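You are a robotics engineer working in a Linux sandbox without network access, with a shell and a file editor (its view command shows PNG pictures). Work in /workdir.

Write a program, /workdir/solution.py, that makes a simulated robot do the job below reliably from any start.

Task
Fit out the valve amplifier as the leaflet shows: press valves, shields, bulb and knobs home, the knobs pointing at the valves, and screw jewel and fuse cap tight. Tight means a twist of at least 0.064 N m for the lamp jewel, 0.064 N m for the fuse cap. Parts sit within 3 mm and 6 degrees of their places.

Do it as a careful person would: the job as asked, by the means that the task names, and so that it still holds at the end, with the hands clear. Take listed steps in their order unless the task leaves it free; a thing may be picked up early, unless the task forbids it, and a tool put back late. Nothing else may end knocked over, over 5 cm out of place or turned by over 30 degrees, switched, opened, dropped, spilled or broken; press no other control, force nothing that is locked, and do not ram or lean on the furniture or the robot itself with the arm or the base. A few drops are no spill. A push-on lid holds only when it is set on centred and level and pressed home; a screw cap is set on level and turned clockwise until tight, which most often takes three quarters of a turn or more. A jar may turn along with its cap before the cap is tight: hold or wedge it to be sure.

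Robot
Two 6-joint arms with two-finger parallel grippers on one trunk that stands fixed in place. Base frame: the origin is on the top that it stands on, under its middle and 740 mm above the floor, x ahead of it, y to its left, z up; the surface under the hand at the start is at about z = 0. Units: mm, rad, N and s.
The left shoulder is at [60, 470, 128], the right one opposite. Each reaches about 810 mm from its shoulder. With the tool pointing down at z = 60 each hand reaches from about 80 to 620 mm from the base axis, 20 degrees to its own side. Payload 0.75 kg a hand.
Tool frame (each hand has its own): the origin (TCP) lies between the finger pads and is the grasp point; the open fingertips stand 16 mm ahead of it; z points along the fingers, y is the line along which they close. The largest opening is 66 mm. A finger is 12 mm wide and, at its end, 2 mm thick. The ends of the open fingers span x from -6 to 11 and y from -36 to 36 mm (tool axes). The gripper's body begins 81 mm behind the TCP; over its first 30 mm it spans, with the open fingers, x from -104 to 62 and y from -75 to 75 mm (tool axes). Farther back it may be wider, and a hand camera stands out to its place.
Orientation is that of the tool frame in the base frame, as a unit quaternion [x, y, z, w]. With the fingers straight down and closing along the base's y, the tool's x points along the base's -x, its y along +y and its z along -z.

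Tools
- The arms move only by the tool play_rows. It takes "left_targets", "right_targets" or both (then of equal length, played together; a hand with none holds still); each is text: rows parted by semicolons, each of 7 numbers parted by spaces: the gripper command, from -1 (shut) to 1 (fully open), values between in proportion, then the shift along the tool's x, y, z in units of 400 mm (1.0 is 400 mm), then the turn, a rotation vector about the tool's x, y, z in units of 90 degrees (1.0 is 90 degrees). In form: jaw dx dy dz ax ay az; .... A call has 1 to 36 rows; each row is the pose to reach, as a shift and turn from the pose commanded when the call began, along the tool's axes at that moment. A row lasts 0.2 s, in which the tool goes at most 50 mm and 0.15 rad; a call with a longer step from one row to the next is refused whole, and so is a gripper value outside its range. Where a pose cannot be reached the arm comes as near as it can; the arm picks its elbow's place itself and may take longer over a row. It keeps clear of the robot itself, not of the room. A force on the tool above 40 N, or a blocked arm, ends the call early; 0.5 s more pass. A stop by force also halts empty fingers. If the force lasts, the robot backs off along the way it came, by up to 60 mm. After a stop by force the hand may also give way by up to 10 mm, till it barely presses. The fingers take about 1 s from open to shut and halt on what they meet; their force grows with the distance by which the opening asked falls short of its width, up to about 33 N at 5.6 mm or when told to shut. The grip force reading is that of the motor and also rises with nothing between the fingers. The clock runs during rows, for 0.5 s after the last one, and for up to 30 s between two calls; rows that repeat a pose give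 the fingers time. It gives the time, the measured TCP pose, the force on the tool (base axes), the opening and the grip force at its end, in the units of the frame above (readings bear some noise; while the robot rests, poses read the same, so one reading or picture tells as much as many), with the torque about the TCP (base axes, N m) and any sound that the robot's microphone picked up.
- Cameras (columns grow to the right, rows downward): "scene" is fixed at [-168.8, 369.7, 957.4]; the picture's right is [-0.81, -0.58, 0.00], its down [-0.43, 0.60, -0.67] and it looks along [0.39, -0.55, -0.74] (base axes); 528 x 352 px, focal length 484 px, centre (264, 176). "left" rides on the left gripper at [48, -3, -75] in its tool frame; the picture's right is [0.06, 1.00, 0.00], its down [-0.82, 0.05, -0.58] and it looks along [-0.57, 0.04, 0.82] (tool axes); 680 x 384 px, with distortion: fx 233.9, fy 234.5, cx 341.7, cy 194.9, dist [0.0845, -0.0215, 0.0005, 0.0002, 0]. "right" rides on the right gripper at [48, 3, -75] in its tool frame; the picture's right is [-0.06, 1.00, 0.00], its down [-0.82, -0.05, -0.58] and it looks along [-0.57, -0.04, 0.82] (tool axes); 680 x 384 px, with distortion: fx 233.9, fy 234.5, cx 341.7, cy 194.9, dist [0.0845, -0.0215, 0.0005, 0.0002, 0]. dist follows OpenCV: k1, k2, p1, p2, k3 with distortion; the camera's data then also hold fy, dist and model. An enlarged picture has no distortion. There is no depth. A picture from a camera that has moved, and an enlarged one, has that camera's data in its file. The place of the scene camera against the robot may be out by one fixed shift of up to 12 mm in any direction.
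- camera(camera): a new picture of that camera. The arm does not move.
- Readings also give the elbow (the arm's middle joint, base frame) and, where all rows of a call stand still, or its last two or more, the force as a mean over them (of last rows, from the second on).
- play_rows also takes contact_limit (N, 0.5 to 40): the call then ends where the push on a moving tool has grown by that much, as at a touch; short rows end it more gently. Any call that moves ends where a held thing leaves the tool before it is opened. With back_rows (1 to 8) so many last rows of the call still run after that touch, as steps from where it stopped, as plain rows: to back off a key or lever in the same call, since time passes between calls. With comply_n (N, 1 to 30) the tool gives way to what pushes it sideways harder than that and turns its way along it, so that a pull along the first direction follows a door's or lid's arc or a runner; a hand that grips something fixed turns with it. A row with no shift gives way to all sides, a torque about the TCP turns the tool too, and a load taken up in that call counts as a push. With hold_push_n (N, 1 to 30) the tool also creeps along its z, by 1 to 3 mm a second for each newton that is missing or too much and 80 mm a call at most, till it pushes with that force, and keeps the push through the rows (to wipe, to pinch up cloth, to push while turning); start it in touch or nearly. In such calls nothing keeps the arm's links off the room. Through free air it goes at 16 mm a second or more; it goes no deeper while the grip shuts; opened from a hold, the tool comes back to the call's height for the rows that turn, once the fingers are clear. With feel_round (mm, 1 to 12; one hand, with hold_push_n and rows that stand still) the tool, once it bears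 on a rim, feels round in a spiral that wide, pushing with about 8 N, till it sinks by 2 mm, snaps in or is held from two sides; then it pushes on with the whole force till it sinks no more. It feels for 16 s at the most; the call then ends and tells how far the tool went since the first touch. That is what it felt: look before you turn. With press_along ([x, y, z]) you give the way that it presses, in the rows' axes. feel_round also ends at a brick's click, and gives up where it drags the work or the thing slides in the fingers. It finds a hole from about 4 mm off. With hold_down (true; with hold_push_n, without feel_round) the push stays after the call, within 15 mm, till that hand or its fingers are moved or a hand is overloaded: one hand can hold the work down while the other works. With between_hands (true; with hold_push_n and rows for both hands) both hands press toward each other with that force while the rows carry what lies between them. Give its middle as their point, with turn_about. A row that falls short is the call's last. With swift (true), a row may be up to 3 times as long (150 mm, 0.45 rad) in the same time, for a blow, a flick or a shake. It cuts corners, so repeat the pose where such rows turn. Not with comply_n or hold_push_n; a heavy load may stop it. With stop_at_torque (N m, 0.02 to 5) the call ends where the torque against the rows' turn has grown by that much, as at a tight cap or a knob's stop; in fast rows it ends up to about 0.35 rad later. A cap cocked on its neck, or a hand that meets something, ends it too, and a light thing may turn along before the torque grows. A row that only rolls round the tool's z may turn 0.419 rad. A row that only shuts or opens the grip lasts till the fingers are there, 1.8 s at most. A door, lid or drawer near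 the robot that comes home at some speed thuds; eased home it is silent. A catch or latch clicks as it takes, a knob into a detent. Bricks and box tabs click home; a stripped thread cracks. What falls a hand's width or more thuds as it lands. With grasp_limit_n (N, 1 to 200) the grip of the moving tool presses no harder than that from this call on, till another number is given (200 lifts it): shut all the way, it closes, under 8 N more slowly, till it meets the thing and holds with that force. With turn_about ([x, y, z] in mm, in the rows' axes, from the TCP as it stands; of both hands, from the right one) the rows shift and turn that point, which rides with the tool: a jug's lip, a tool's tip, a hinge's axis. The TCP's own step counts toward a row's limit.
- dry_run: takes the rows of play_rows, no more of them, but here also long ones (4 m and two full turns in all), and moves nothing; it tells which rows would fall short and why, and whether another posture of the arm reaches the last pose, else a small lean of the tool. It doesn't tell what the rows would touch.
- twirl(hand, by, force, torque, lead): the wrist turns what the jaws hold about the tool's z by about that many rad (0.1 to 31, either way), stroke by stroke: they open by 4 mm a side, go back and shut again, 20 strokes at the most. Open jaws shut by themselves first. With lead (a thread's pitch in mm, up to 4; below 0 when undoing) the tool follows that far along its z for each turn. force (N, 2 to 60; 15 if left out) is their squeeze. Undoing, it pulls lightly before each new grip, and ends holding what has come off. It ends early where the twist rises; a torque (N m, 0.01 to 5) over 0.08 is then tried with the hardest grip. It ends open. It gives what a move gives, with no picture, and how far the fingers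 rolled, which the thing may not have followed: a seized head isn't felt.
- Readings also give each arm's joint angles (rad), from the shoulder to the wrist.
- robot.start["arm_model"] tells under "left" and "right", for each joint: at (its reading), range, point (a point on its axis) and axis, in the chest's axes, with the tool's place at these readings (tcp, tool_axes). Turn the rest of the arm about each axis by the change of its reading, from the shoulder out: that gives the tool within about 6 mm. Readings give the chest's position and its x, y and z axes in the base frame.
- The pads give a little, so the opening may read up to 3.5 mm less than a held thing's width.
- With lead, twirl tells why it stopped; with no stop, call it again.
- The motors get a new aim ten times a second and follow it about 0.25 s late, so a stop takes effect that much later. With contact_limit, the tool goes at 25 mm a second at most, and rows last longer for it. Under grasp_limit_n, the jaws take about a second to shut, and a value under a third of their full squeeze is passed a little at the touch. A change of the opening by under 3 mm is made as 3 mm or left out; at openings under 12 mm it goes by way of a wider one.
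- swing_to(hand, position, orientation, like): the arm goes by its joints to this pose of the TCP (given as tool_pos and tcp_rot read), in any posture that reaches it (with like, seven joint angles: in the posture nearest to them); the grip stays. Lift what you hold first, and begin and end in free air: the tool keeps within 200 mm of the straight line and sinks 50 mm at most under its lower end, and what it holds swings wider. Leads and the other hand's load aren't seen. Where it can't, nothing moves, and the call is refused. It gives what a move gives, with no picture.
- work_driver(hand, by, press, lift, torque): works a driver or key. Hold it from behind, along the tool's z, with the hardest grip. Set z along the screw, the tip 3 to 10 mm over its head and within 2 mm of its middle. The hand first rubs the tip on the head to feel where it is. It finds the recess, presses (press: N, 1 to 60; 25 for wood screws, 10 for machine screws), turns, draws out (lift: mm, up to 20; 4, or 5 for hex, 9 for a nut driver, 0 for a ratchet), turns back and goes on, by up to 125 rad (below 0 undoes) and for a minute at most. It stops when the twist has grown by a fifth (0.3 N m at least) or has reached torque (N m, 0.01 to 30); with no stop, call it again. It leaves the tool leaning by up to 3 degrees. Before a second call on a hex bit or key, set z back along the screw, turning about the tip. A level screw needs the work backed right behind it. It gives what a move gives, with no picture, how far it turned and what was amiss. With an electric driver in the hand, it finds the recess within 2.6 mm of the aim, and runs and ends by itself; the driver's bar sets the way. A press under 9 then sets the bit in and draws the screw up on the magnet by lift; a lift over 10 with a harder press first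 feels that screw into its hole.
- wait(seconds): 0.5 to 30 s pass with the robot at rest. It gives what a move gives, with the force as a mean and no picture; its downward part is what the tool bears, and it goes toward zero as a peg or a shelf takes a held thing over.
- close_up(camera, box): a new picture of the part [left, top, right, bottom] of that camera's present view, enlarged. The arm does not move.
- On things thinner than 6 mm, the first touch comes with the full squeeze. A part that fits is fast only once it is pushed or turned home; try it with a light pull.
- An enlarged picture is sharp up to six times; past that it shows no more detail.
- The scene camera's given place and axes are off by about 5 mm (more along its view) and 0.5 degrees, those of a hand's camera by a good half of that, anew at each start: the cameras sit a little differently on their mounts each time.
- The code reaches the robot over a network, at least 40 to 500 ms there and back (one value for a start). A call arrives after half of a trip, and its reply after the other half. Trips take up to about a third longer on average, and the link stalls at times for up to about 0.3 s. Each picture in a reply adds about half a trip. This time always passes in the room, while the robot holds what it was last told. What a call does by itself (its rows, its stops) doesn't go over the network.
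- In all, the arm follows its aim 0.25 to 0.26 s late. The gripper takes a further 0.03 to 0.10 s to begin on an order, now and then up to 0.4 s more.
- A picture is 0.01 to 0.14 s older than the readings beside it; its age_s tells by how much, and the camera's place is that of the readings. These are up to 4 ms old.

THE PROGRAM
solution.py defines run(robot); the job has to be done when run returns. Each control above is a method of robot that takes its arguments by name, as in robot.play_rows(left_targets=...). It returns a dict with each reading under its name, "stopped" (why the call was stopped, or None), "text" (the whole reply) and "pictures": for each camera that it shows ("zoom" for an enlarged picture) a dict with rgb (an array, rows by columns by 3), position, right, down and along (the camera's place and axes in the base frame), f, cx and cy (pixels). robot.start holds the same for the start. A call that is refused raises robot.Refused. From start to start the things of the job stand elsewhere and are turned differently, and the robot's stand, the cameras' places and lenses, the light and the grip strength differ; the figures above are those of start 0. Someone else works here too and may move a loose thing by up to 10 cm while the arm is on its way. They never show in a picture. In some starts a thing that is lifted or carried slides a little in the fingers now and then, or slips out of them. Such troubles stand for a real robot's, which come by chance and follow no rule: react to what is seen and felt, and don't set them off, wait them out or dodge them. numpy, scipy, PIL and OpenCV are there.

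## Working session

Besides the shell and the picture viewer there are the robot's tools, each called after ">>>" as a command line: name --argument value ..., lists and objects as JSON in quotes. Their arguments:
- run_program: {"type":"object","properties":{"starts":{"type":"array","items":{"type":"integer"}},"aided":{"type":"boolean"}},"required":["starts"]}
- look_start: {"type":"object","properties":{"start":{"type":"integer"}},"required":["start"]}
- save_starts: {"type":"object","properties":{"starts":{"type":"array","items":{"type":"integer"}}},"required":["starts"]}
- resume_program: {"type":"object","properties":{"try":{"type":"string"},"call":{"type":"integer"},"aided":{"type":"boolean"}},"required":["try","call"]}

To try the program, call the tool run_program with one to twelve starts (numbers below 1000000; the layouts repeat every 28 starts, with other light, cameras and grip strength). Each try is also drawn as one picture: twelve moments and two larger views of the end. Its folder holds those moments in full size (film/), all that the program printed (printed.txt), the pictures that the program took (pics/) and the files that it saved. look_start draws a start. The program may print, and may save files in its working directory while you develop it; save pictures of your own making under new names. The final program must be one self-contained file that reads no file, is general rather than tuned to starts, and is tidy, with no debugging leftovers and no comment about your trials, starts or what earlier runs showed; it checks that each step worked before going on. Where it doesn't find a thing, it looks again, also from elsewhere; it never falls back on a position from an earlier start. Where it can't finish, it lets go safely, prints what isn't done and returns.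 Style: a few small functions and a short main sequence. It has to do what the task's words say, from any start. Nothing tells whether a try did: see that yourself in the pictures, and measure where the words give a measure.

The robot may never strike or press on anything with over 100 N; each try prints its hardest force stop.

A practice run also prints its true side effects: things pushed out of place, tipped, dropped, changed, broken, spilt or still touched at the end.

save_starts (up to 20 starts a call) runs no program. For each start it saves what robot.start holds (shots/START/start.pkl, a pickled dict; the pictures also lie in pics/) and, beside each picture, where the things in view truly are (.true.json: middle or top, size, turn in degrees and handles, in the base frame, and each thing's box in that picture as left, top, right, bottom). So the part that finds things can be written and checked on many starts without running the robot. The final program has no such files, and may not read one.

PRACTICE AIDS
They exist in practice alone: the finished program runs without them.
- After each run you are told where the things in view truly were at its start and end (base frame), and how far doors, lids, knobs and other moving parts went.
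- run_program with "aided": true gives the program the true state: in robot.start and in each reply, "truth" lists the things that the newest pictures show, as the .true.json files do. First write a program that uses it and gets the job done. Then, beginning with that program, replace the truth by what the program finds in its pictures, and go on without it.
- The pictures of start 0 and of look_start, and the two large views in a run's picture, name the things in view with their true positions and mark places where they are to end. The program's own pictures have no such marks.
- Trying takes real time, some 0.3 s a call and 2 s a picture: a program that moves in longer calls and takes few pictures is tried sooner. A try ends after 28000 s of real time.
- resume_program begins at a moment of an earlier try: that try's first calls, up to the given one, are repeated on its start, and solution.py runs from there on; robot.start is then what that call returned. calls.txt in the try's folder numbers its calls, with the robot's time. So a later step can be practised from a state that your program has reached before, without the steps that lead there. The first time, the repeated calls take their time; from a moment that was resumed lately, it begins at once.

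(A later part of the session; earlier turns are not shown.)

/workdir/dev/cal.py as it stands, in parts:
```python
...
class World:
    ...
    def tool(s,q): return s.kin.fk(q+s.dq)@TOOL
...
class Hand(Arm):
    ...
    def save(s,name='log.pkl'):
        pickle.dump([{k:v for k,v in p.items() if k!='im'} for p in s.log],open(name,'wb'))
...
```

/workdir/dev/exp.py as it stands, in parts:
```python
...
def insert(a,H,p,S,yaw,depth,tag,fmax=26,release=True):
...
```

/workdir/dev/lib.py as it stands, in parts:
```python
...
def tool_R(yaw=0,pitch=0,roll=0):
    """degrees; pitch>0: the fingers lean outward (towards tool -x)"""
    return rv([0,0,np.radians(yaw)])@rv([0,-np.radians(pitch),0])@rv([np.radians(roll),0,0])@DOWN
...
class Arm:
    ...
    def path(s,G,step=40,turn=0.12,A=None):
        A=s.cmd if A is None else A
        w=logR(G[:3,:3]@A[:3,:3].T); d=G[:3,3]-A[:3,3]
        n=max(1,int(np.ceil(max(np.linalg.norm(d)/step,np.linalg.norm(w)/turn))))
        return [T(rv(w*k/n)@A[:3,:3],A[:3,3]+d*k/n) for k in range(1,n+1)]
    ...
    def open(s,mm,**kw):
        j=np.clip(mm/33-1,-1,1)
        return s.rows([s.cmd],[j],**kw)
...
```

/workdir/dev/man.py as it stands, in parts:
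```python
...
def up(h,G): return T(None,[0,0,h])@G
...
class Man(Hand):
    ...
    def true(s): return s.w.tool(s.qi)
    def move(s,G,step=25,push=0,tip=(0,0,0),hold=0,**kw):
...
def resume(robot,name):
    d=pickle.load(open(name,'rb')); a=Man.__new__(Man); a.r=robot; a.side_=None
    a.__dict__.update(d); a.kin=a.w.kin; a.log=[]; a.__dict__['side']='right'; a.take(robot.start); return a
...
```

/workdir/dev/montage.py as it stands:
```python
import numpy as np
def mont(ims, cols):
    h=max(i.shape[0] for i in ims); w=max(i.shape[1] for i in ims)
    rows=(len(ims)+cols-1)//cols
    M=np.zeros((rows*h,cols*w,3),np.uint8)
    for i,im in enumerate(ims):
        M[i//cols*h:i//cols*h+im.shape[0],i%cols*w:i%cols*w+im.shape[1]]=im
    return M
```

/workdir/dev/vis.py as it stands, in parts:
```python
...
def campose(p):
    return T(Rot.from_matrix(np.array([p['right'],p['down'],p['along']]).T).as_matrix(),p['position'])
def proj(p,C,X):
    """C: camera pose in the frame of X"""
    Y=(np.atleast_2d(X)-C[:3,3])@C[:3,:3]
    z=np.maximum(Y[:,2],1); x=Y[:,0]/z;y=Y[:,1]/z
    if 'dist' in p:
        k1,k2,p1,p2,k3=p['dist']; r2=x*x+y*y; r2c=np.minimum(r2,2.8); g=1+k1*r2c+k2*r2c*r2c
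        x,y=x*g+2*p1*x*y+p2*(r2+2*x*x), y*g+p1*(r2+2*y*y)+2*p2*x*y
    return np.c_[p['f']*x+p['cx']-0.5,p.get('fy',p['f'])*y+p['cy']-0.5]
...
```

View /workdir/view/a.png

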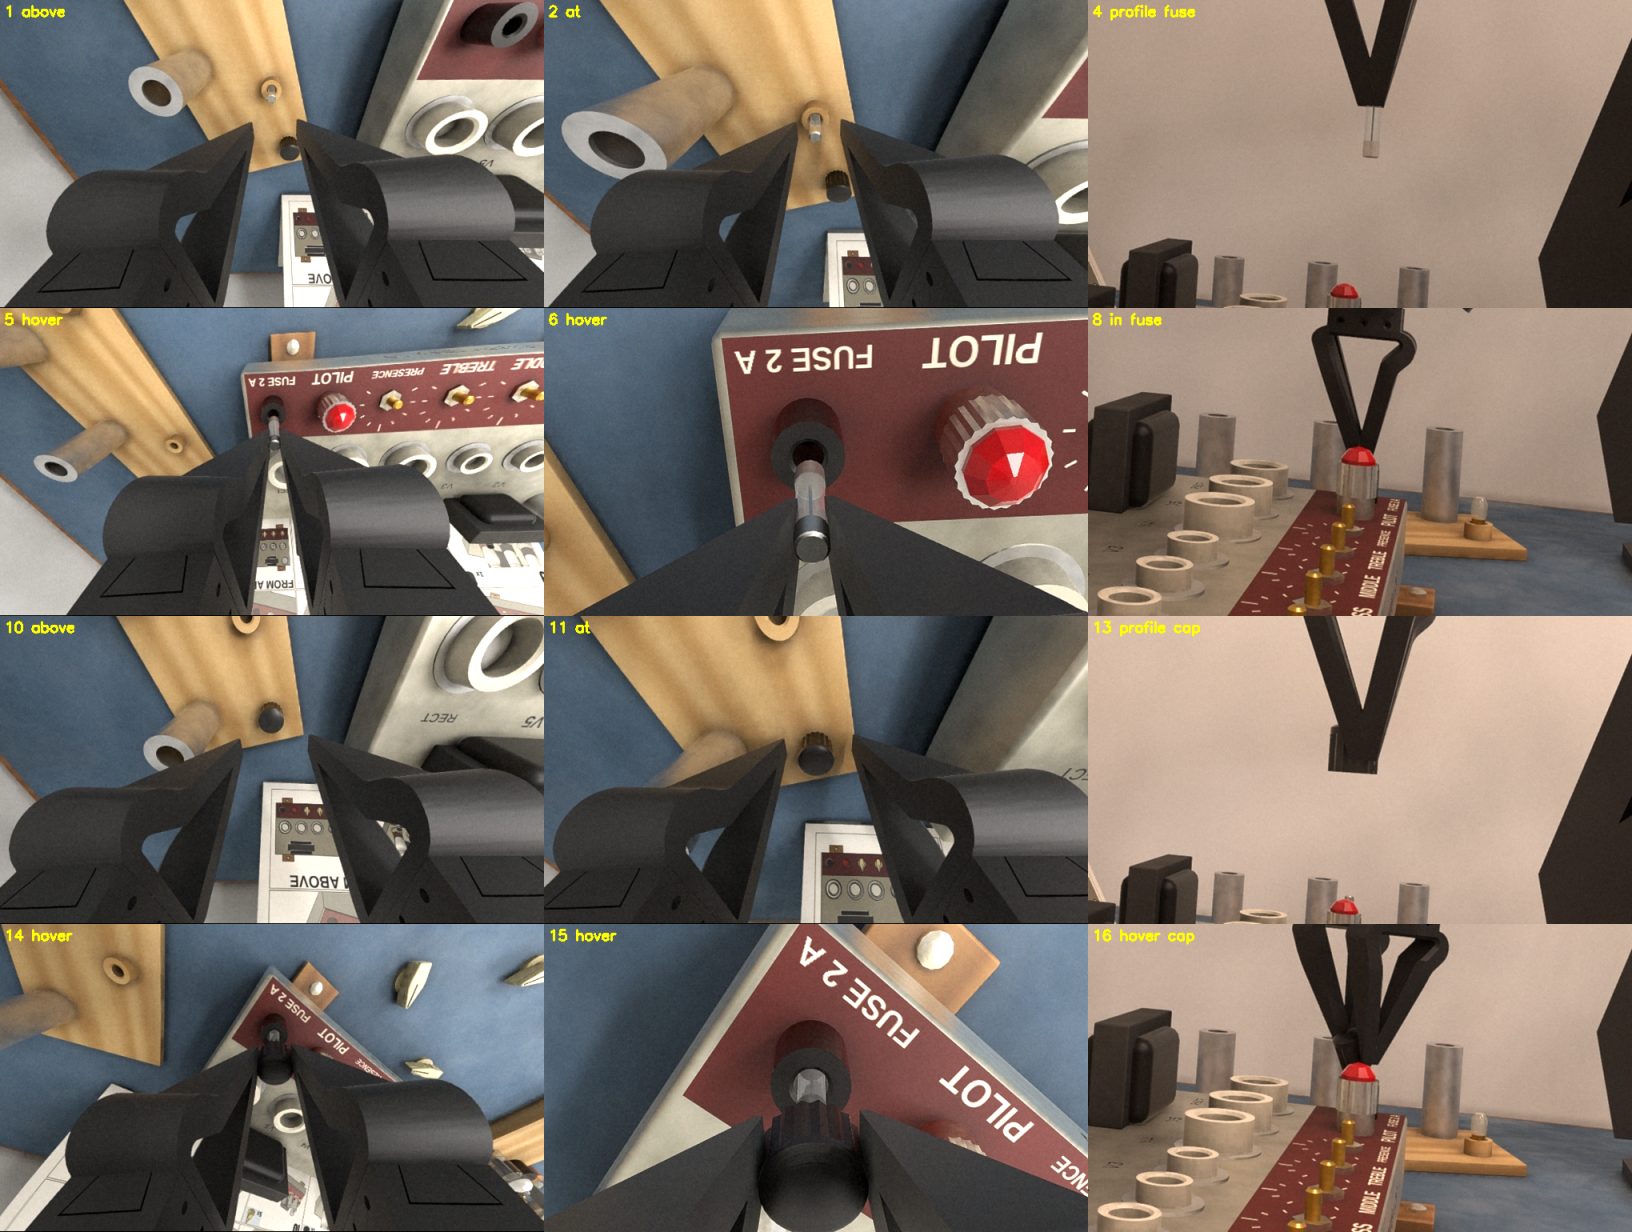

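```bash
cd /workdir; cat > solution.py <<'E'
import sys; sys.path.insert(0,'/workdir/dev')
from exp import *
def shot(a,X,half,tag):
    p=a.log[-1] if a.log else None
    C=a.w.tool(a.qi)@a.w.M; uv=proj(a.sp0,C,np.array(X,float))[0]; s=234*half/np.linalg.norm(C[:3,3]-X)
    p=a.pic([uv[0]-s*1.77,uv[1]-s,uv[0]+s*1.77,uv[1]+s],tag); p['X']=X; p['true']=a.true()
    p['C']=C@inv(a.M1)@inv(a.pose)@campose(p)
def run(robot):
    a=resume(robot,'/workdir/runs/011_start0/cal.pkl'); a.move(up(80,a.true())); a.sp0=a.pic(); a.M1=inv(a.pose)@campose(a.sp0); a.log=[]
    for tag,X,half,yaws in (('small',[212,-6,45],38,(20,110)),('power',[209,48,55],50,(10,60)),('rect',[378,60,62],58,(30,90)),('shield',[277,-535,40],42,(-40,20)),('bulb',[251,-487,22],22,(-50,30)),('jewel',[308,-469,20],22,(-70,40)),('fuse',[365,-450,24],24,(-70,-20)),('cap',[422,-431,17],20,(-60,0)),('knob',[184,-200,8],22,(-25,65,140))):
        for yaw in yaws:
            R=tool_R(yaw,42); X=np.array(X,float); d=(R@[-np.sin(.3),0,np.cos(.3)]); dist=max(170,(135-X[2])/-d[2]) if tag!='knob' else 130
            G=T(R,X-dist*d)@T(None,[-48,0,75]); a.move(up(200-G[2,3],G)); a.move(G,hold=1); shot(a,X,half,tag); a.move(up(200-G[2,3],G))
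    G=T(tool_R(-25,-15),[184,-200,45])@T(None,[-25,0,0]); a.move(G,hold=1); shot(a,np.array([184,-200,8.]),22,'knobtop')
    a.save()
E
```

```text
(no output)
```

>>> resume_program --try "011_start0" --call 24

```text
start 0: the program crashed; ended at 60 s after 22 calls; force stops 0; side effects: none; picture: runs/020_start0/film.png
truly, at the start (base frame, mm): glass fuse middle [365.0, -450.0, 24.0], turned -72.0 degrees; small valve middle [212.0, -6.0, 43.0], turned -86.0 degrees; valve shield middle [277.0, -535.0, 40.0], turned -72.0 degrees; small valve middle [297.0, 0.0, 43.0], turned -86.0 degrees; valve shield middle [353.0, -511.0, 40.0], turned -72.0 degrees; small valve middle [382.0, 6.0, 43.0], turned -86.0 degrees; valve shield middle [429.0, -486.0, 40.0], turned -72.0 degrees; power valve middle [209.0, 48.0, 49.0], turned -86.0 degrees; power valve middle [293.0, 54.0, 49.0], turned -86.0 degrees; rectifier valve middle [378.0, 60.0, 57.0], turned -86.0 degrees; pilot bulb middle [251.0, -487.0, 21.0], turned -72.0 degrees; lamp jewel middle [308.0, -469.0, 20.0], turned -72.0 degrees; fuse cap middle [422.0, -431.0, 17.0], turned -72.0 degrees; pointer knob middle [166.0, -122.0, 8.0], turned -55.0 degrees; pointer knob middle [279.0, -182.0, 8.0], turned -154.0 degrees; pointer knob middle [184.0, -200.0, 8.0], turned -115.0 degrees
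truly, at the end (base frame, mm): small valve middle [212.0, -6.0, 43.0], turned -86.0 degrees; valve shield middle [277.0, -535.0, 40.0], turned -72.0 degrees; small valve middle [297.0, 0.0, 43.0], turned -86.0 degrees; valve shield middle [353.0, -511.0, 40.0], turned -72.0 degrees; small valve middle [382.0, 6.0, 43.0], turned -86.0 degrees; valve shield middle [429.0, -486.0, 40.0], turned -72.0 degrees; power valve middle [209.0, 48.0, 49.0], turned -86.0 degrees; power valve middle [293.0, 54.0, 49.0], turned -86.0 degrees; rectifier valve middle [378.0, 60.0, 57.0], turned -86.0 degrees; fuse cap middle [422.0, -431.0, 17.0], turned -72.0 degrees; pointer knob middle [166.0, -122.0, 8.0], turned -55.0 degrees; pointer knob middle [279.0, -182.0, 8.0], turned -154.0 degrees; pointer knob middle [184.0, -200.0, 8.0], turned -115.0 degrees; pointer knob middle [244.0, -266.0, 8.0], turned -53.0 degrees; pointer knob middle [161.0, -278.0, 8.0], turned -96.0 degrees; valve block middle [295.0, 28.0, 10.0], turned -86.0 degrees
Traceback (most recent call last):
  File "solution.py", line 13, in run
    G=T(R,X-dist*d)@T(None,[-48,0,75]); a.move(up(200-G[2,3],G)); a.move(G,hold=1); shot(a,X,half,tag); a.move(up(200-G[2,3],G))
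                                                                                                        ~~~~~~^^^^^^^^^^^^^^^^^^
  File "/workdir/dev/man.py", line 29, in move
    r=s.rows(rows[i:i+36],**kw)
  File "/workdir/dev/lib.py", line 60, in rows
    r=s.r.play_rows(**{s.side+'_targets':';'.join(txt)},**kw)
Refused: row 1 steps farther than a row can; nothing moved
```

```bash
cd /workdir; python - <<'E'
import sys; sys.path.insert(0,'dev')
from exp import *
from montage import mont
L=pickle.load(open('runs/020_start0/log.pkl','rb')); ims=[]
for p in L:
    im=np.clip(p['rgb'][::-1,::-1,::-1]*1.25,0,255).astype(np.uint8); w=im.shape[1]; im=im[:385,max(0,w//2-160):w//2+160].copy(); cv2.putText(im,p['tag'],(5,20),0,.6,(0,255,255),2); ims.append(im)
cv2.imwrite('view/a.png',mont(ims,5))
E
```

```text
Traceback (most recent call last):
  File "<stdin>", line 4, in <module>
FileNotFoundError: [Errno 2] No such file or directory: 'runs/020_start0/log.pkl'
```

View /workdir/view/a.png

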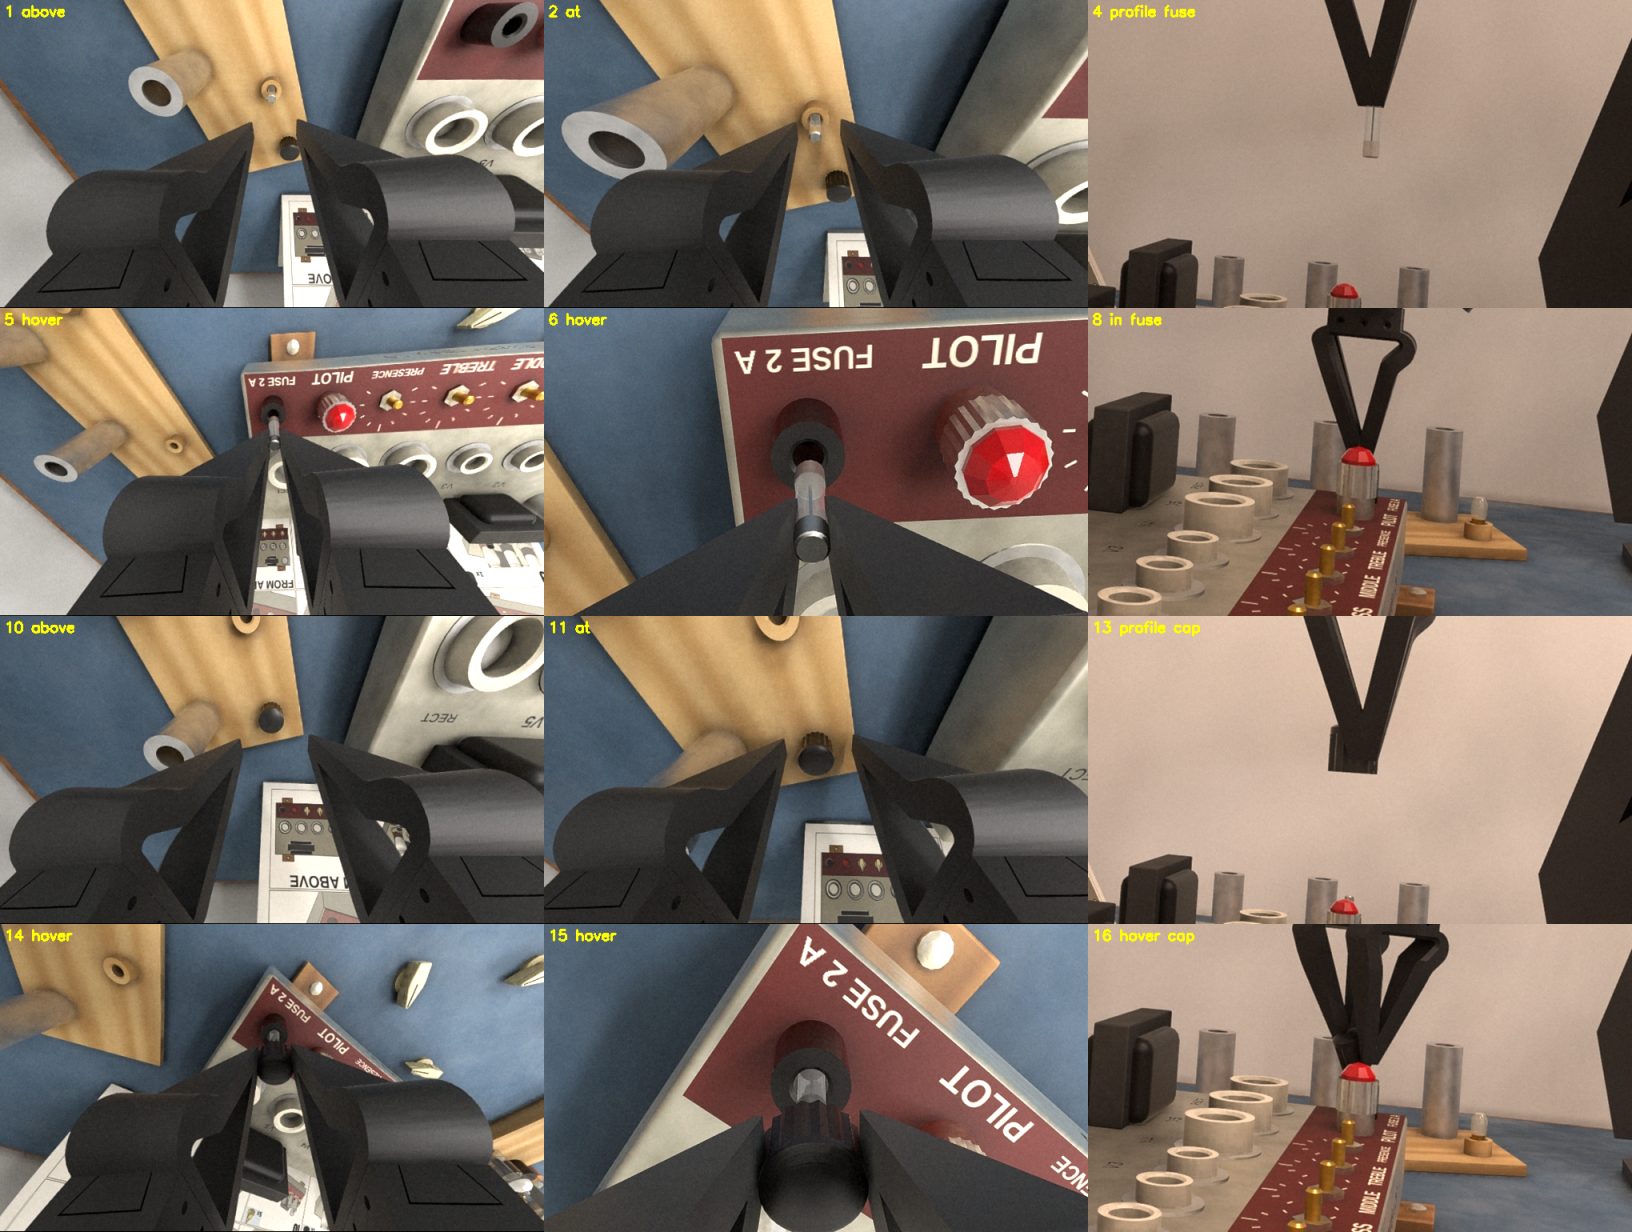

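```bash
cd /workdir; ls; ls dev runs; wc -l dev/*.py solution.py; cat dev/lib.py dev/vis.py
```

```text
dev
pics
runs
shots
solution.py
start0
view
dev:
__pycache__
ba0.pkl
ba0.py
ba1.py
ba2.pkl
ba2.py
ba3.py
cal.py
err0.pkl
err0.py
err1.py
err2.py
err3.py
exp.py
fing.pkl
fing.py
fing2.py
fr.py
lib.py
man.py
montage.py
per.py
plot.py
sh.py
showlog.py
stiff.py
vis.py

runs:
002_start1
003_start0
004_start0
005_start0
005_start1
005_start10
005_start11
005_start2
005_start3
005_start4
005_start5
005_start6
005_start7
005_start8
005_start9
006_start0
006_start3
006_start4
006_start9
007_start0
007_start9
008_start0
009_start0
010_start0
011_start0
012_start0
013_start0
014_start0
015_start0
016_start0
017_start0
018_start0
019_start0
020_start0
   38 dev/ba0.py
    9 dev/ba1.py
   51 dev/ba2.py
   45 dev/ba3.py
   64 dev/cal.py
   19 dev/err0.py
   27 dev/err1.py
   26 dev/err2.py
   19 dev/err3.py
   74 dev/exp.py
   26 dev/fing.py
   35 dev/fing2.py
   23 dev/fr.py
   90 dev/lib.py
   59 dev/man.py
    8 dev/montage.py
   94 dev/per.py
   18 dev/plot.py
    6 dev/sh.py
   13 dev/showlog.py
   17 dev/stiff.py
   64 dev/vis.py
   15 solution.py
  840 total
import numpy as np, pickle, time, sys, os, cv2
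from scipy.spatial.transform import Rotation as Rot
np.set_printoptions(precision=2, suppress=True, linewidth=160)
def T(R=None,p=None):
    M=np.eye(4)
    if R is not None: M[:3,:3]=R
    if p is not None: M[:3,3]=p
    return M
def rv(v): return Rot.from_rotvec(v).as_matrix()
def logR(R): return Rot.from_matrix(R).as_rotvec()
inv=np.linalg.inv
DOWN=np.diag([-1.,1,-1])
def tool_R(yaw=0,pitch=0,roll=0):
    """degrees; pitch>0: the fingers lean outward (towards tool -x)"""
    return rv([0,0,np.radians(yaw)])@rv([0,-np.radians(pitch),0])@rv([np.radians(roll),0,0])@DOWN
class Kin:
    def __init__(s,start,side):
        m=start['arm_model'][side]; k=[0,1,3,4,5,6]
        C=T(np.array(start['chest axes']).T,start['chest position'])
        s.at=np.array(m['at'])[k]; s.range=np.array(m['range'])[k]
        s.pt=np.array(m['point'])[k]@C[:3,:3].T+C[:3,3]
        ax=np.array(m['axis'])[k]@C[:3,:3].T; s.ax=ax/np.linalg.norm(ax,axis=1)[:,None]
        s.T0=C@T(Rot.from_matrix(np.array(m['tool_axes']).T).as_matrix(),m['tcp'])
    def fk(s,q,jac=False):
        M=np.eye(4); A=[];P=[]
        for i in range(6):
            A.append(M[:3,:3]@s.ax[i]); P.append(M[:3,:3]@s.pt[i]+M[:3,3])
            R=rv(s.ax[i]*(q[i]-s.at[i])); M=M@T(R,s.pt[i]-R@s.pt[i])
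        M=M@s.T0
        if not jac: return M
        A=np.array(A);P=np.array(P)
        return M,np.vstack([np.cross(A,M[:3,3]-P).T,A.T])
    def ik(s,G,q):
        q=np.array(q,float)
        for _ in range(60):
            M,J=s.fk(q,True)
            e=np.r_[G[:3,3]-M[:3,3],200*logR(G[:3,:3]@M[:3,:3].T)]
            if np.linalg.norm(e)<0.01: break
            J[3:]*=200
            d=np.linalg.solve(J.T@J+25*np.eye(6),J.T@e)
            d*=min(1,0.4/np.abs(d).max())
            q=np.clip(q+d,s.range[:,0],s.range[:,1])
        return q,np.linalg.norm(e)
class Arm:
    def __init__(s,robot,side='right'):
        s.r=robot; s.side=side; s.kin=Kin(robot.start,side); s.jaw=1.0; s.log=[]
        s.take(robot.start); s.cmd=s.pose.copy()
    def take(s,r):
        s.last=r; n=s.side
        s.pose=T(Rot.from_quat(r[n+'_tcp_rot']).as_matrix(),r[n+'_tool_pos'])
        s.q=np.array(r[n+'_joint angles'])[[0,1,3,4,5,6]]
        s.force=np.array(r[n+'_contact_force']); s.torque=np.array(r[n+'_torque']); s.opening=r[n+'_opening']; s.grip=r[n+'_finger_force']
        s.time=r['time_s']
    def rows(s,poses,jaws=None,**kw):
        txt=[]
        for i,G in enumerate(poses):
            D=inv(s.cmd)@G
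            j=s.jaw if jaws is None else jaws[i]
            txt.append(' '.join('%.5f'%v for v in [j,*(D[:3,3]/400),*(logR(D[:3,:3])/(np.pi/2))]))
        r=s.r.play_rows(**{s.side+'_targets':';'.join(txt)},**kw)
        s.take(r); s.cmd=poses[-1].copy()
        if jaws is not None: s.jaw=jaws[-1]
        if r['stopped']:
            print('STOPPED',r['stopped']); s.cmd=s.pose.copy()
        return r
    def path(s,G,step=40,turn=0.12,A=None):
        A=s.cmd if A is None else A
        w=logR(G[:3,:3]@A[:3,:3].T); d=G[:3,3]-A[:3,3]
        n=max(1,int(np.ceil(max(np.linalg.norm(d)/step,np.linalg.norm(w)/turn))))
        return [T(rv(w*k/n)@A[:3,:3],A[:3,3]+d*k/n) for k in range(1,n+1)]
    def goto(s,G,step=40,turn=0.12,hold=1,**kw):
        P=s.path(G,step,turn)+[G]*hold
        for i in range(0,len(P),36):
            r=s.rows(P[i:i+36],**kw)
            if r['stopped']: break
        return r
    def open(s,mm,**kw):
        j=np.clip(mm/33-1,-1,1)
        return s.rows([s.cmd],[j],**kw)
    def pic(s,box=None,tag='',cam=None):
        cam=cam or s.side
        r=s.r.camera(camera=cam) if box is None else s.r.close_up(camera=cam,box=[int(v) for v in box])
        p=list(r['pictures'].values())[0]
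        p=dict(p,pose=s.pose.copy(),cmd=s.cmd.copy(),q=s.q.copy(),tag=tag,opening=s.opening,box=box,cam=cam,truth=r.get('truth'))
        s.log.append(p); return p
    def save(s,name='log.pkl'):
        pickle.dump(s.log,open(name,'wb'))
    def show(s,tag=''):
        D=s.pose[:3,3]-s.cmd[:3,3]
        print(tag,'t',s.time,'pos',s.pose[:3,3],'lag',D,np.degrees(logR(s.pose[:3,:3]@s.cmd[:3,:3].T)),'F',s.force,'Tq',s.torque,'open',s.opening,s.grip,'q',s.q)
from lib import *
from scipy.optimize import least_squares
from scipy.ndimage import map_coordinates
def campose(p):
    return T(Rot.from_matrix(np.array([p['right'],p['down'],p['along']]).T).as_matrix(),p['position'])
def proj(p,C,X):
    """C: camera pose in the frame of X"""
    Y=(np.atleast_2d(X)-C[:3,3])@C[:3,:3]
    z=np.maximum(Y[:,2],1); x=Y[:,0]/z;y=Y[:,1]/z
    if 'dist' in p:
        k1,k2,p1,p2,k3=p['dist']; r2=x*x+y*y; r2c=np.minimum(r2,2.8); g=1+k1*r2c+k2*r2c*r2c
        x,y=x*g+2*p1*x*y+p2*(r2+2*x*x), y*g+p1*(r2+2*y*y)+2*p2*x*y
    return np.c_[p['f']*x+p['cx']-0.5,p.get('fy',p['f'])*y+p['cy']-0.5]
def ray(p,C,uv):
    uv=np.atleast_2d(np.array(uv,float))+0.5
    K=np.array([[p['f'],0,p['cx']],[0,p.get('fy',p['f']),p['cy']],[0,0,1]])
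    xy=cv2.undistortPointsIter(uv[:,None],K,np.array(p.get('dist',np.zeros(5)),float),None,None,(3,30,1e-8))[:,0]
    d=np.c_[xy,np.ones(len(xy))]@C[:3,:3].T
    return d/np.linalg.norm(d,axis=1)[:,None]
def onz(p,C,uv,z):
    d=ray(p,C,uv); return C[:3,3]+d*((z-C[2,3])/d[:,2])[:,None]
def tri(obs):
    A=np.zeros((3,3));b=np.zeros(3)
    for p,C,uv in obs:
        d=ray(p,C,uv)[0]; P=np.eye(3)-np.outer(d,d); A+=P;b+=P@C[:3,3]
    return np.linalg.solve(A,b)
def se(v): return T(rv(v[:3]),v[3:6])
def ortho(p,C,z,x0,x1,y0,y1,s):
    xs=np.arange(x1,x0,-1/s);ys=np.arange(y1,y0,-1/s)
    X,Y=np.meshgrid(xs,ys,indexing='ij')
    uv=proj(p,C,np.c_[X.ravel(),Y.ravel(),np.full(X.size,z)]).astype(np.float32).reshape(*X.shape,2)
    return cv2.remap(p['rgb'],uv[...,0],uv[...,1],cv2.INTER_CUBIC)
LUM=np.array([1,1,1])/3; RED=np.array([0.6,-1,0.0]); 
def circle(c,r,n=48,a0=0,a1=2*np.pi):
    a=np.linspace(a0,a1,n,endpoint=False); d=np.c_[np.cos(a),np.sin(a),0*a]
    return np.array(c)+r*d, np.c_[-d[:,1],d[:,0],0*a]
def line(a,b,n):
    a=np.array(a,float);b=np.array(b,float); t=(np.arange(n)+.5)/n
    return a+t[:,None]*(b-a), np.tile((b-a)/np.linalg.norm(b-a),(n,1))
def find_edges(p,C,X,Tn,W,reach,minstep=8):
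    """X points, Tn tangents (inside on the left seen from above), W colour weights: W.(inside-outside)>0"""
    uv=proj(p,C,X); t=proj(p,C,X+0.05*Tn)-uv; t/=np.linalg.norm(t,axis=1)[:,None]+1e-12
    n=np.c_[-t[:,1],t[:,0]]
    s=np.arange(-reach-1.5,reach+1.51,0.5)
    P=uv[:,None]+s[None,:,None]*n[:,None]
    if 'im' not in p: p['im']=cv2.GaussianBlur(p['rgb'].astype(np.float32),(0,0),0.7)
    im=p['im']; prof=0
    for k in (-1.2,0,1.2):
        Q=(P+k*t[:,None]).astype(np.float32)
        prof=prof+cv2.remap(im,Q[...,0],Q[...,1],cv2.INTER_LINEAR,borderMode=cv2.BORDER_REPLICATE)/3
    v=np.einsum('nsc,nc->ns',prof,W)
    g=v[:,:-4]-v[:,4:]; ss=s[2:-2]
    k=np.clip(g.argmax(1),1,g.shape[1]-2); i=np.arange(len(k))
    a,b,c=g[i,k-1],g[i,k],g[i,k+1]
    off=ss[k]+0.5*np.clip(0.5*(a-c)/np.minimum(a-2*b+c,-1e-6),-1,1)
    h,w=im.shape[:2]
    ok=(b>minstep)&(b>=a)&(b>=c)&(uv[:,0]>3)&(uv[:,0]<w-4)&(uv[:,1]>3)&(uv[:,1]<h-4)&(((X-C[:3,3])@C[:3,2])>20)
    return uv+off[:,None]*n,n,ok,b
def draw(p,C,X,col=(0,255,0),im=None,s=2):
    if im is None: im=cv2.resize(np.clip(p['rgb'][:,:,::-1]*1.2,0,255).astype(np.uint8),None,fx=s,fy=s,interpolation=cv2.INTER_CUBIC)
    ok=((X-C[:3,3])@C[:3,2])>10
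    for u,v in (proj(p,C,X[ok])+.5)*s-.5:
        if abs(u)<1e4 and abs(v)<1e4: cv2.circle(im,(int(u*8+.5),int(v*8+.5)),8,col,-1,cv2.LINE_AA,3)
    return im
```

```bash
cd /workdir; cat dev/per.py dev/cal.py
```

```text
from vis import *
H=46.0
G=dict(y1=126,y2=80,y3=34,y4=-18,y5=-70,y6=-124,hb=15.6,hs=9.55,Rb=16.0,Rs=10.6,Fb=20.05,Fs=15.6,xb=-29,xf=-78.9,yl=152,yr=-152,xs=-56,s0=128,ds=44,zs=12.6,yp=-91.3,zp=10.7,Rp=9.6,yf=-133.2,zf=17,Rf=8,tk=0.8,tw=0.4,Hh=46,xo=-80,bore=11.5,bors=7.5,ch=1.0)
def chassis_edges(g=G,extra=False):
    F=[]
    def add(xt,w): F.append((xt[0],xt[1],np.tile(w,(len(xt[0]),1))))
    for k in range(6):
        y=g[f'y{k+1}']; big=k>2
        add(circle([0,y,H+(g['hb'] if big else g['hs'])],g['Rb'] if big else g['Rs'],40),LUM)
        add(circle([0,y,H+g['tk']],g['Fb'] if big else g['Fs'],16,np.pi/2,3*np.pi/2),np.array([-1.5,-1.5,3]))
    c=[[g['xb'],g['yr'],H],[g['xb'],g['yl'],H],[g['xf'],g['yl'],H],[g['xf'],g['yr'],H]]
    for k in range(4): add(line(c[k],c[(k+1)%4],[100,20][k%2]),RED)
    for k in range(5):
        y=g['s0']-k*g['ds']; w=g['tw']
        add(circle([g['xs'],y,H+g['zs']],3,8,-np.pi/2,np.pi/2),np.array([.5,.7,-1]))
        add(line([g['xs']+20,y+w,H],[g['xs']+25,y+w,H],5),-LUM)
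        add(line([g['xs']+25,y-w,H],[g['xs']+20,y-w,H],5),-LUM)
    add(circle([g['xs'],g['yp'],H+g['zp']],g['Rp'],24),LUM)
    return [np.concatenate(x) for x in zip(*F)]
CH=chassis_edges()
def fit(p,model,sigma,reaches,v=None,minstep=8,mask=None):
    """model(v)->X,Tn,W in camera frame"""
    I=np.eye(4); sigma=np.array(sigma,float); v=np.zeros(len(sigma)) if v is None else np.array(v,float)
    z=p['f']/234
    for reach in reaches:
        X,Tn,W=model(v); q,n,ok,b=find_edges(p,I,X,Tn,W,reach*z,minstep)
        if mask is not None: ok&=mask(q)
        q,n=q[ok],n[ok]
        res=lambda v:((proj(p,I,model(v)[0][ok])-q)*n).sum(1)
        r=res(v); J=np.array([(res(v+1e-3*sigma*e)-r)/1e-3 for e in np.eye(len(v))]).T
        d=np.zeros(len(v)); sc=max(reach*z/3,0.4)
        for it in range(6):
            e=r+J@d; w=1/(1+(e/(sc*(1.5 if it<2 else 1)))**2)**2/(4*sc*sc)
            A=J.T@(w[:,None]*J)+np.eye(len(v)); d=-np.linalg.solve(A,J.T@(w*r)+v/sigma)
        v=v+d*sigma
    good=np.zeros(len(ok),bool); good[ok]=np.abs(r+J@d)<max(0.7,.35*z)
    return v,good,np.linalg.inv(A)*np.outer(sigma,sigma)
def xf(M,E): return E[0]@M[:3,:3].T+M[:3,3],E[1]@M[:3,:3].T,E[2]
def fit_cam(p,C,E,ang=3,mm=8,reaches=(10,7,5,3,2,1.5,1.2),pivot=(0,0,100)):
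    """C: camera in object frame"""
    Pv=T(None,pivot); Pi=inv(Pv); O=inv(C)
    pose=lambda v:Pv@se(v)@Pi@O
    v,good,cov=fit(p,lambda v:xf(pose(v),E),[np.radians(ang)]*3+[mm]*3,reaches)
    return inv(pose(v)),good,cov
def plan_view(p,C,z,s=2.0,x0=60,x1=700,y0=-700,y1=260):
    X,Y=np.meshgrid(np.arange(x0,x1,s),np.arange(y0,y1,s),indexing='ij')
    P=np.c_[X.ravel(),Y.ravel(),np.full(X.size,z)]
    uv=proj(p,C,P).astype(np.float32).reshape(*X.shape,2)
    return cv2.remap(p['rgb'],uv[...,0],uv[...,1],cv2.INTER_LINEAR).astype(np.float32),X,Y
def find_rect(m,X,Y,size,yaws,rim=14):
    s=X[1,0]-X[0,0]; best=(-9,)
    k=int(np.hypot(*size)/2+rim)//int(s)+1; u,w=np.meshgrid(np.arange(-k,k+1)*s,np.arange(-k,k+1)*s,indexing='ij')
    for yaw in yaws:
        c,sn=np.cos(yaw),np.sin(yaw); d=np.maximum(np.abs(c*u+sn*w)-size[0]/2,np.abs(c*w-sn*u)-size[1]/2)
        a=(d<0).astype(np.float32); b=((d>0)&(d<rim)).astype(np.float32)
        sc=cv2.filter2D(m.astype(np.float32),-1,a/a.sum()-b/b.sum(),borderType=cv2.BORDER_CONSTANT)
        i=np.unravel_index(sc.argmax(),sc.shape)
        if sc[i]>best[0]: best=(sc[i],T(rv([0,0,yaw]),[X[i],Y[i],0]))
    return best
def find_chassis(p,C):
    im,X,Y=plan_view(p,C,H); r,g,b=im.transpose(2,0,1)
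    red=(r>1.45*g+3)&(g<1.3*b+3)
    sc,W=find_rect(red,X,Y,(50,304),np.radians(np.arange(-40,41,2)))
    return sc,W@T(None,[54,0,0])
FING=np.array([[18.2,23.77,-33.71],[7.79,2.94,16],[7.79,-.08,16],[-1.2,-.15,16],[-1.2,-.25,16],[-25.72,6.72,-49.75]])
def finger_edges(o):
    X=[];Tn=[]
    for sg in (1,-1):
        Q=(FING+[0,o/2,0])*[1,sg,1]
        for a,n,(t0,t1) in zip((0,2,4),(24,4,30),((.2,.93),(.15,.8),(.05,.85))):
            x,tn=line(Q[a]+t0*(Q[a+1]-Q[a]),Q[a]+t1*(Q[a+1]-Q[a]),n); X.append(x);Tn.append(tn*sg)
    X=np.concatenate(X); return X,np.concatenate(Tn),np.tile(-LUM,(len(X),1))
def fitn(views,sigma,reaches,v=None,minstep=8):
    """views: list of (pic, model)"""
    I=np.eye(4); sigma=np.array(sigma,float); v=np.zeros(len(sigma)) if v is None else np.array(v,float)
    for reach in reaches:
        R=[];JJ=[];n_all=0
        for p,model in views:
            z=p['f']/234
            X,Tn,W=model(v); q,n,ok,b=find_edges(p,I,X,Tn,W,min(reach*z,40),minstep); q,n=q[ok],n[ok]; n_all+=len(ok)
            res=lambda v:((proj(p,I,model(v)[0][ok])-q)*n).sum(1)
            r=res(v); R.append(r); JJ.append(np.array([(res(v+1e-3*sigma*e)-r)/1e-3 for e in np.eye(len(v))]).T)
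        r=np.concatenate(R);J=np.concatenate(JJ)
        d=np.zeros(len(v)); sc=max(reach/3,0.4)
        for it in range(6):
            e=r+J@d; w=1/(1+(e/(sc*(1.5 if it<2 else 1)))**2)**2/(4*sc*sc)
            A=J.T@(w[:,None]*J)+np.eye(len(v)); d=-np.linalg.solve(A,J.T@(w*r)+v/sigma)
        v=v+d*sigma
    return v,(np.abs(r+J@d)<.7).sum()/n_all,np.linalg.inv(A)*np.outer(sigma,sigma)
def fit_mount(pics):
    M0=inv(pics[0]['pose'])@campose(pics[0])
    mk=lambda v:T(rv(v[:3])@M0[:3,:3],M0[:3,3]+v[3:])
    v,frac,cov=fitn([(p,lambda v,E=finger_edges(p['opening']):xf(inv(mk(v)),E)) for p in pics],[.006]*3+[5]*3,(30,25,20,12,6,3,2,1.2),minstep=15)
    return mk(v),frac,v
from per import *
import per
SOCK_Y=(126,80,34,-18,-70,-124); SHAFT_Y=(128,84,40,-4,-48)
def chassis_edges2():
    F=[]
    def add(xt,w): F.append((xt[0],xt[1],np.tile(w,(len(xt[0]),1))))
    for k,y in enumerate(SOCK_Y):
        big=k>2
        add(circle([0,y,15.4 if big else 9.4],16.05 if big else 10.65,40),LUM)
        add(circle([0,y,.8],20.15 if big else 15.6,16,np.pi/2,3*np.pi/2),np.array([-1.5,-1.5,3]))
    c=[[-29.1,-151.7,0],[-29.1,151.7,0],[-78.8,151.7,0],[-78.8,-151.7,0]]
    for k in range(4): add(line(c[k],c[(k+1)%4],[100,20][k%2]),RED)
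    for y in SHAFT_Y:
        add(circle([-56.1,y,12.5],3,8,-np.pi/2,np.pi/2),np.array([.5,.7,-1]))
        add(line([-36,y+.4,0],[-31,y+.4,0],5),-LUM)
        add(line([-31,y-.4,0],[-36,y-.4,0],5),-LUM)
    add(circle([-56.1,-91,11],9.6,24),LUM)
    return [np.concatenate(x) for x in zip(*F)]
CH=chassis_edges2()
TOOL=T(None,[0,-.3,-1.2])
class World:
    def __init__(s,kin,mount,chassis):
        s.kin=kin; s.M0=s.M=mount; s.W0=s.W=chassis; s.v=np.zeros(16); s.dq=np.zeros(6); s.sights=[]
    def tool(s,q): return s.kin.fk(q+s.dq)@TOOL
    def cam(s,p): return s.tool(p['qi'])@s.M
    def joints(s,G,q): 
        q,e=s.kin.ik(G@inv(TOOL),q+s.dq); return q-s.dq,e
    def set(s,v):
        s.v=v; s.W=s.W0@se(np.r_[0,0,v[:4]]); s.dq=v[4:10]; s.M=s.M0@se(v[10:])
    def add(s,p,ang,mm,E=None,reaches=(10,7,5,3,2,1.5,1.2)):
        C,good,cov=fit_cam(p,inv(s.W)@s.cam(p),CH if E is None else E,ang,mm,reaches)
        Pv=T(None,(0,0,100))
        if good.sum()<60: return good.sum()
        info=np.linalg.cholesky(inv(cov*2+np.diag([.0008]*3+[.15]*3)**2)).T
        s.sights.append((p['qi'],C,info)); s.solve(); return good.sum()
    def solve(s):
        sg=np.array([.1,20,20,10,.002,.01,.01,.05,.03,.05,.003,.003,.003,.3,.3,.3]); Pv=T(None,(0,0,100)); Pi=inv(Pv)
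        def res(u):
            s.set(u*sg); R=[u]
            for q,C,info in s.sights:
                D=Pi@inv(s.tool(q)@s.M)@s.W@C@Pv
                R.append(info@np.r_[logR(D[:3,:3]),D[:3,3]])
            return np.concatenate(R)
        f=least_squares(res,s.v/sg,loss='soft_l1',f_scale=2,max_nfev=8,diff_step=None); res(f.x); s.res=f.fun[16:].reshape(-1,6)
class Hand(Arm):
    def take(s,r):
        super().take(r); s.qi=s.kin.ik(s.pose,s.q)[0]
    def pic(s,*a,**k):
        p=super().pic(*a,**k); p['qi']=s.qi.copy(); return p
    def swing(s,G):
        r=s.r.swing_to(hand='right',position=[float(x) for x in G[:3,3]],orientation=[float(x) for x in Rot.from_matrix(G[:3,:3]).as_quat()]); s.take(r); s.cmd=G.copy(); return r
    def save(s,name='log.pkl'):
        pickle.dump([{k:v for k,v in p.items() if k!='im'} for p in s.log],open(name,'wb'))
def calibrate(a):
    a.swing(T(tool_R(-50,35),[260,-520,300])); P=[a.pic(tag='wall')]
    for o in (22,44): a.open(o); P.append(a.pic(tag='wall'))
    M,frac,_=fit_mount(P); a.open(66)
    a.goto(T(tool_R(0,0),[330,-240,330])); p=a.pic(tag='B')
    sc,W=find_chassis(p,p['pose']@M); W[2,3]=51
    w=World(a.kin,inv(TOOL)@TOOL@M,W); n=[w.add(p,4,10,reaches=(14,10,7,5,3,2,1.5,1.2))]
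    for yaw,pitch,x,y,z in ((-45,0,-25,-70,150),(0,30,-150,-60,130),(60,25,-80,-40,130),(80,0,-20,30,150),(10,0,-30,70,110),(0,0,-30,-60,110)):
        a.goto(T(tool_R(yaw,pitch),W[:3,3]+[x,y,z])); p=a.pic(tag='cal'); n.append(w.add(p,*((3,8) if len(n)<4 else (1,3))))
    print('mount',round(frac,2),'edges',np.array(n),'dq',np.degrees(w.dq),'W',w.W[:3,3],np.degrees(logR(w.W[:3,:3])[2]).round(2),'res',np.abs(w.res).max(1))
    return w
```

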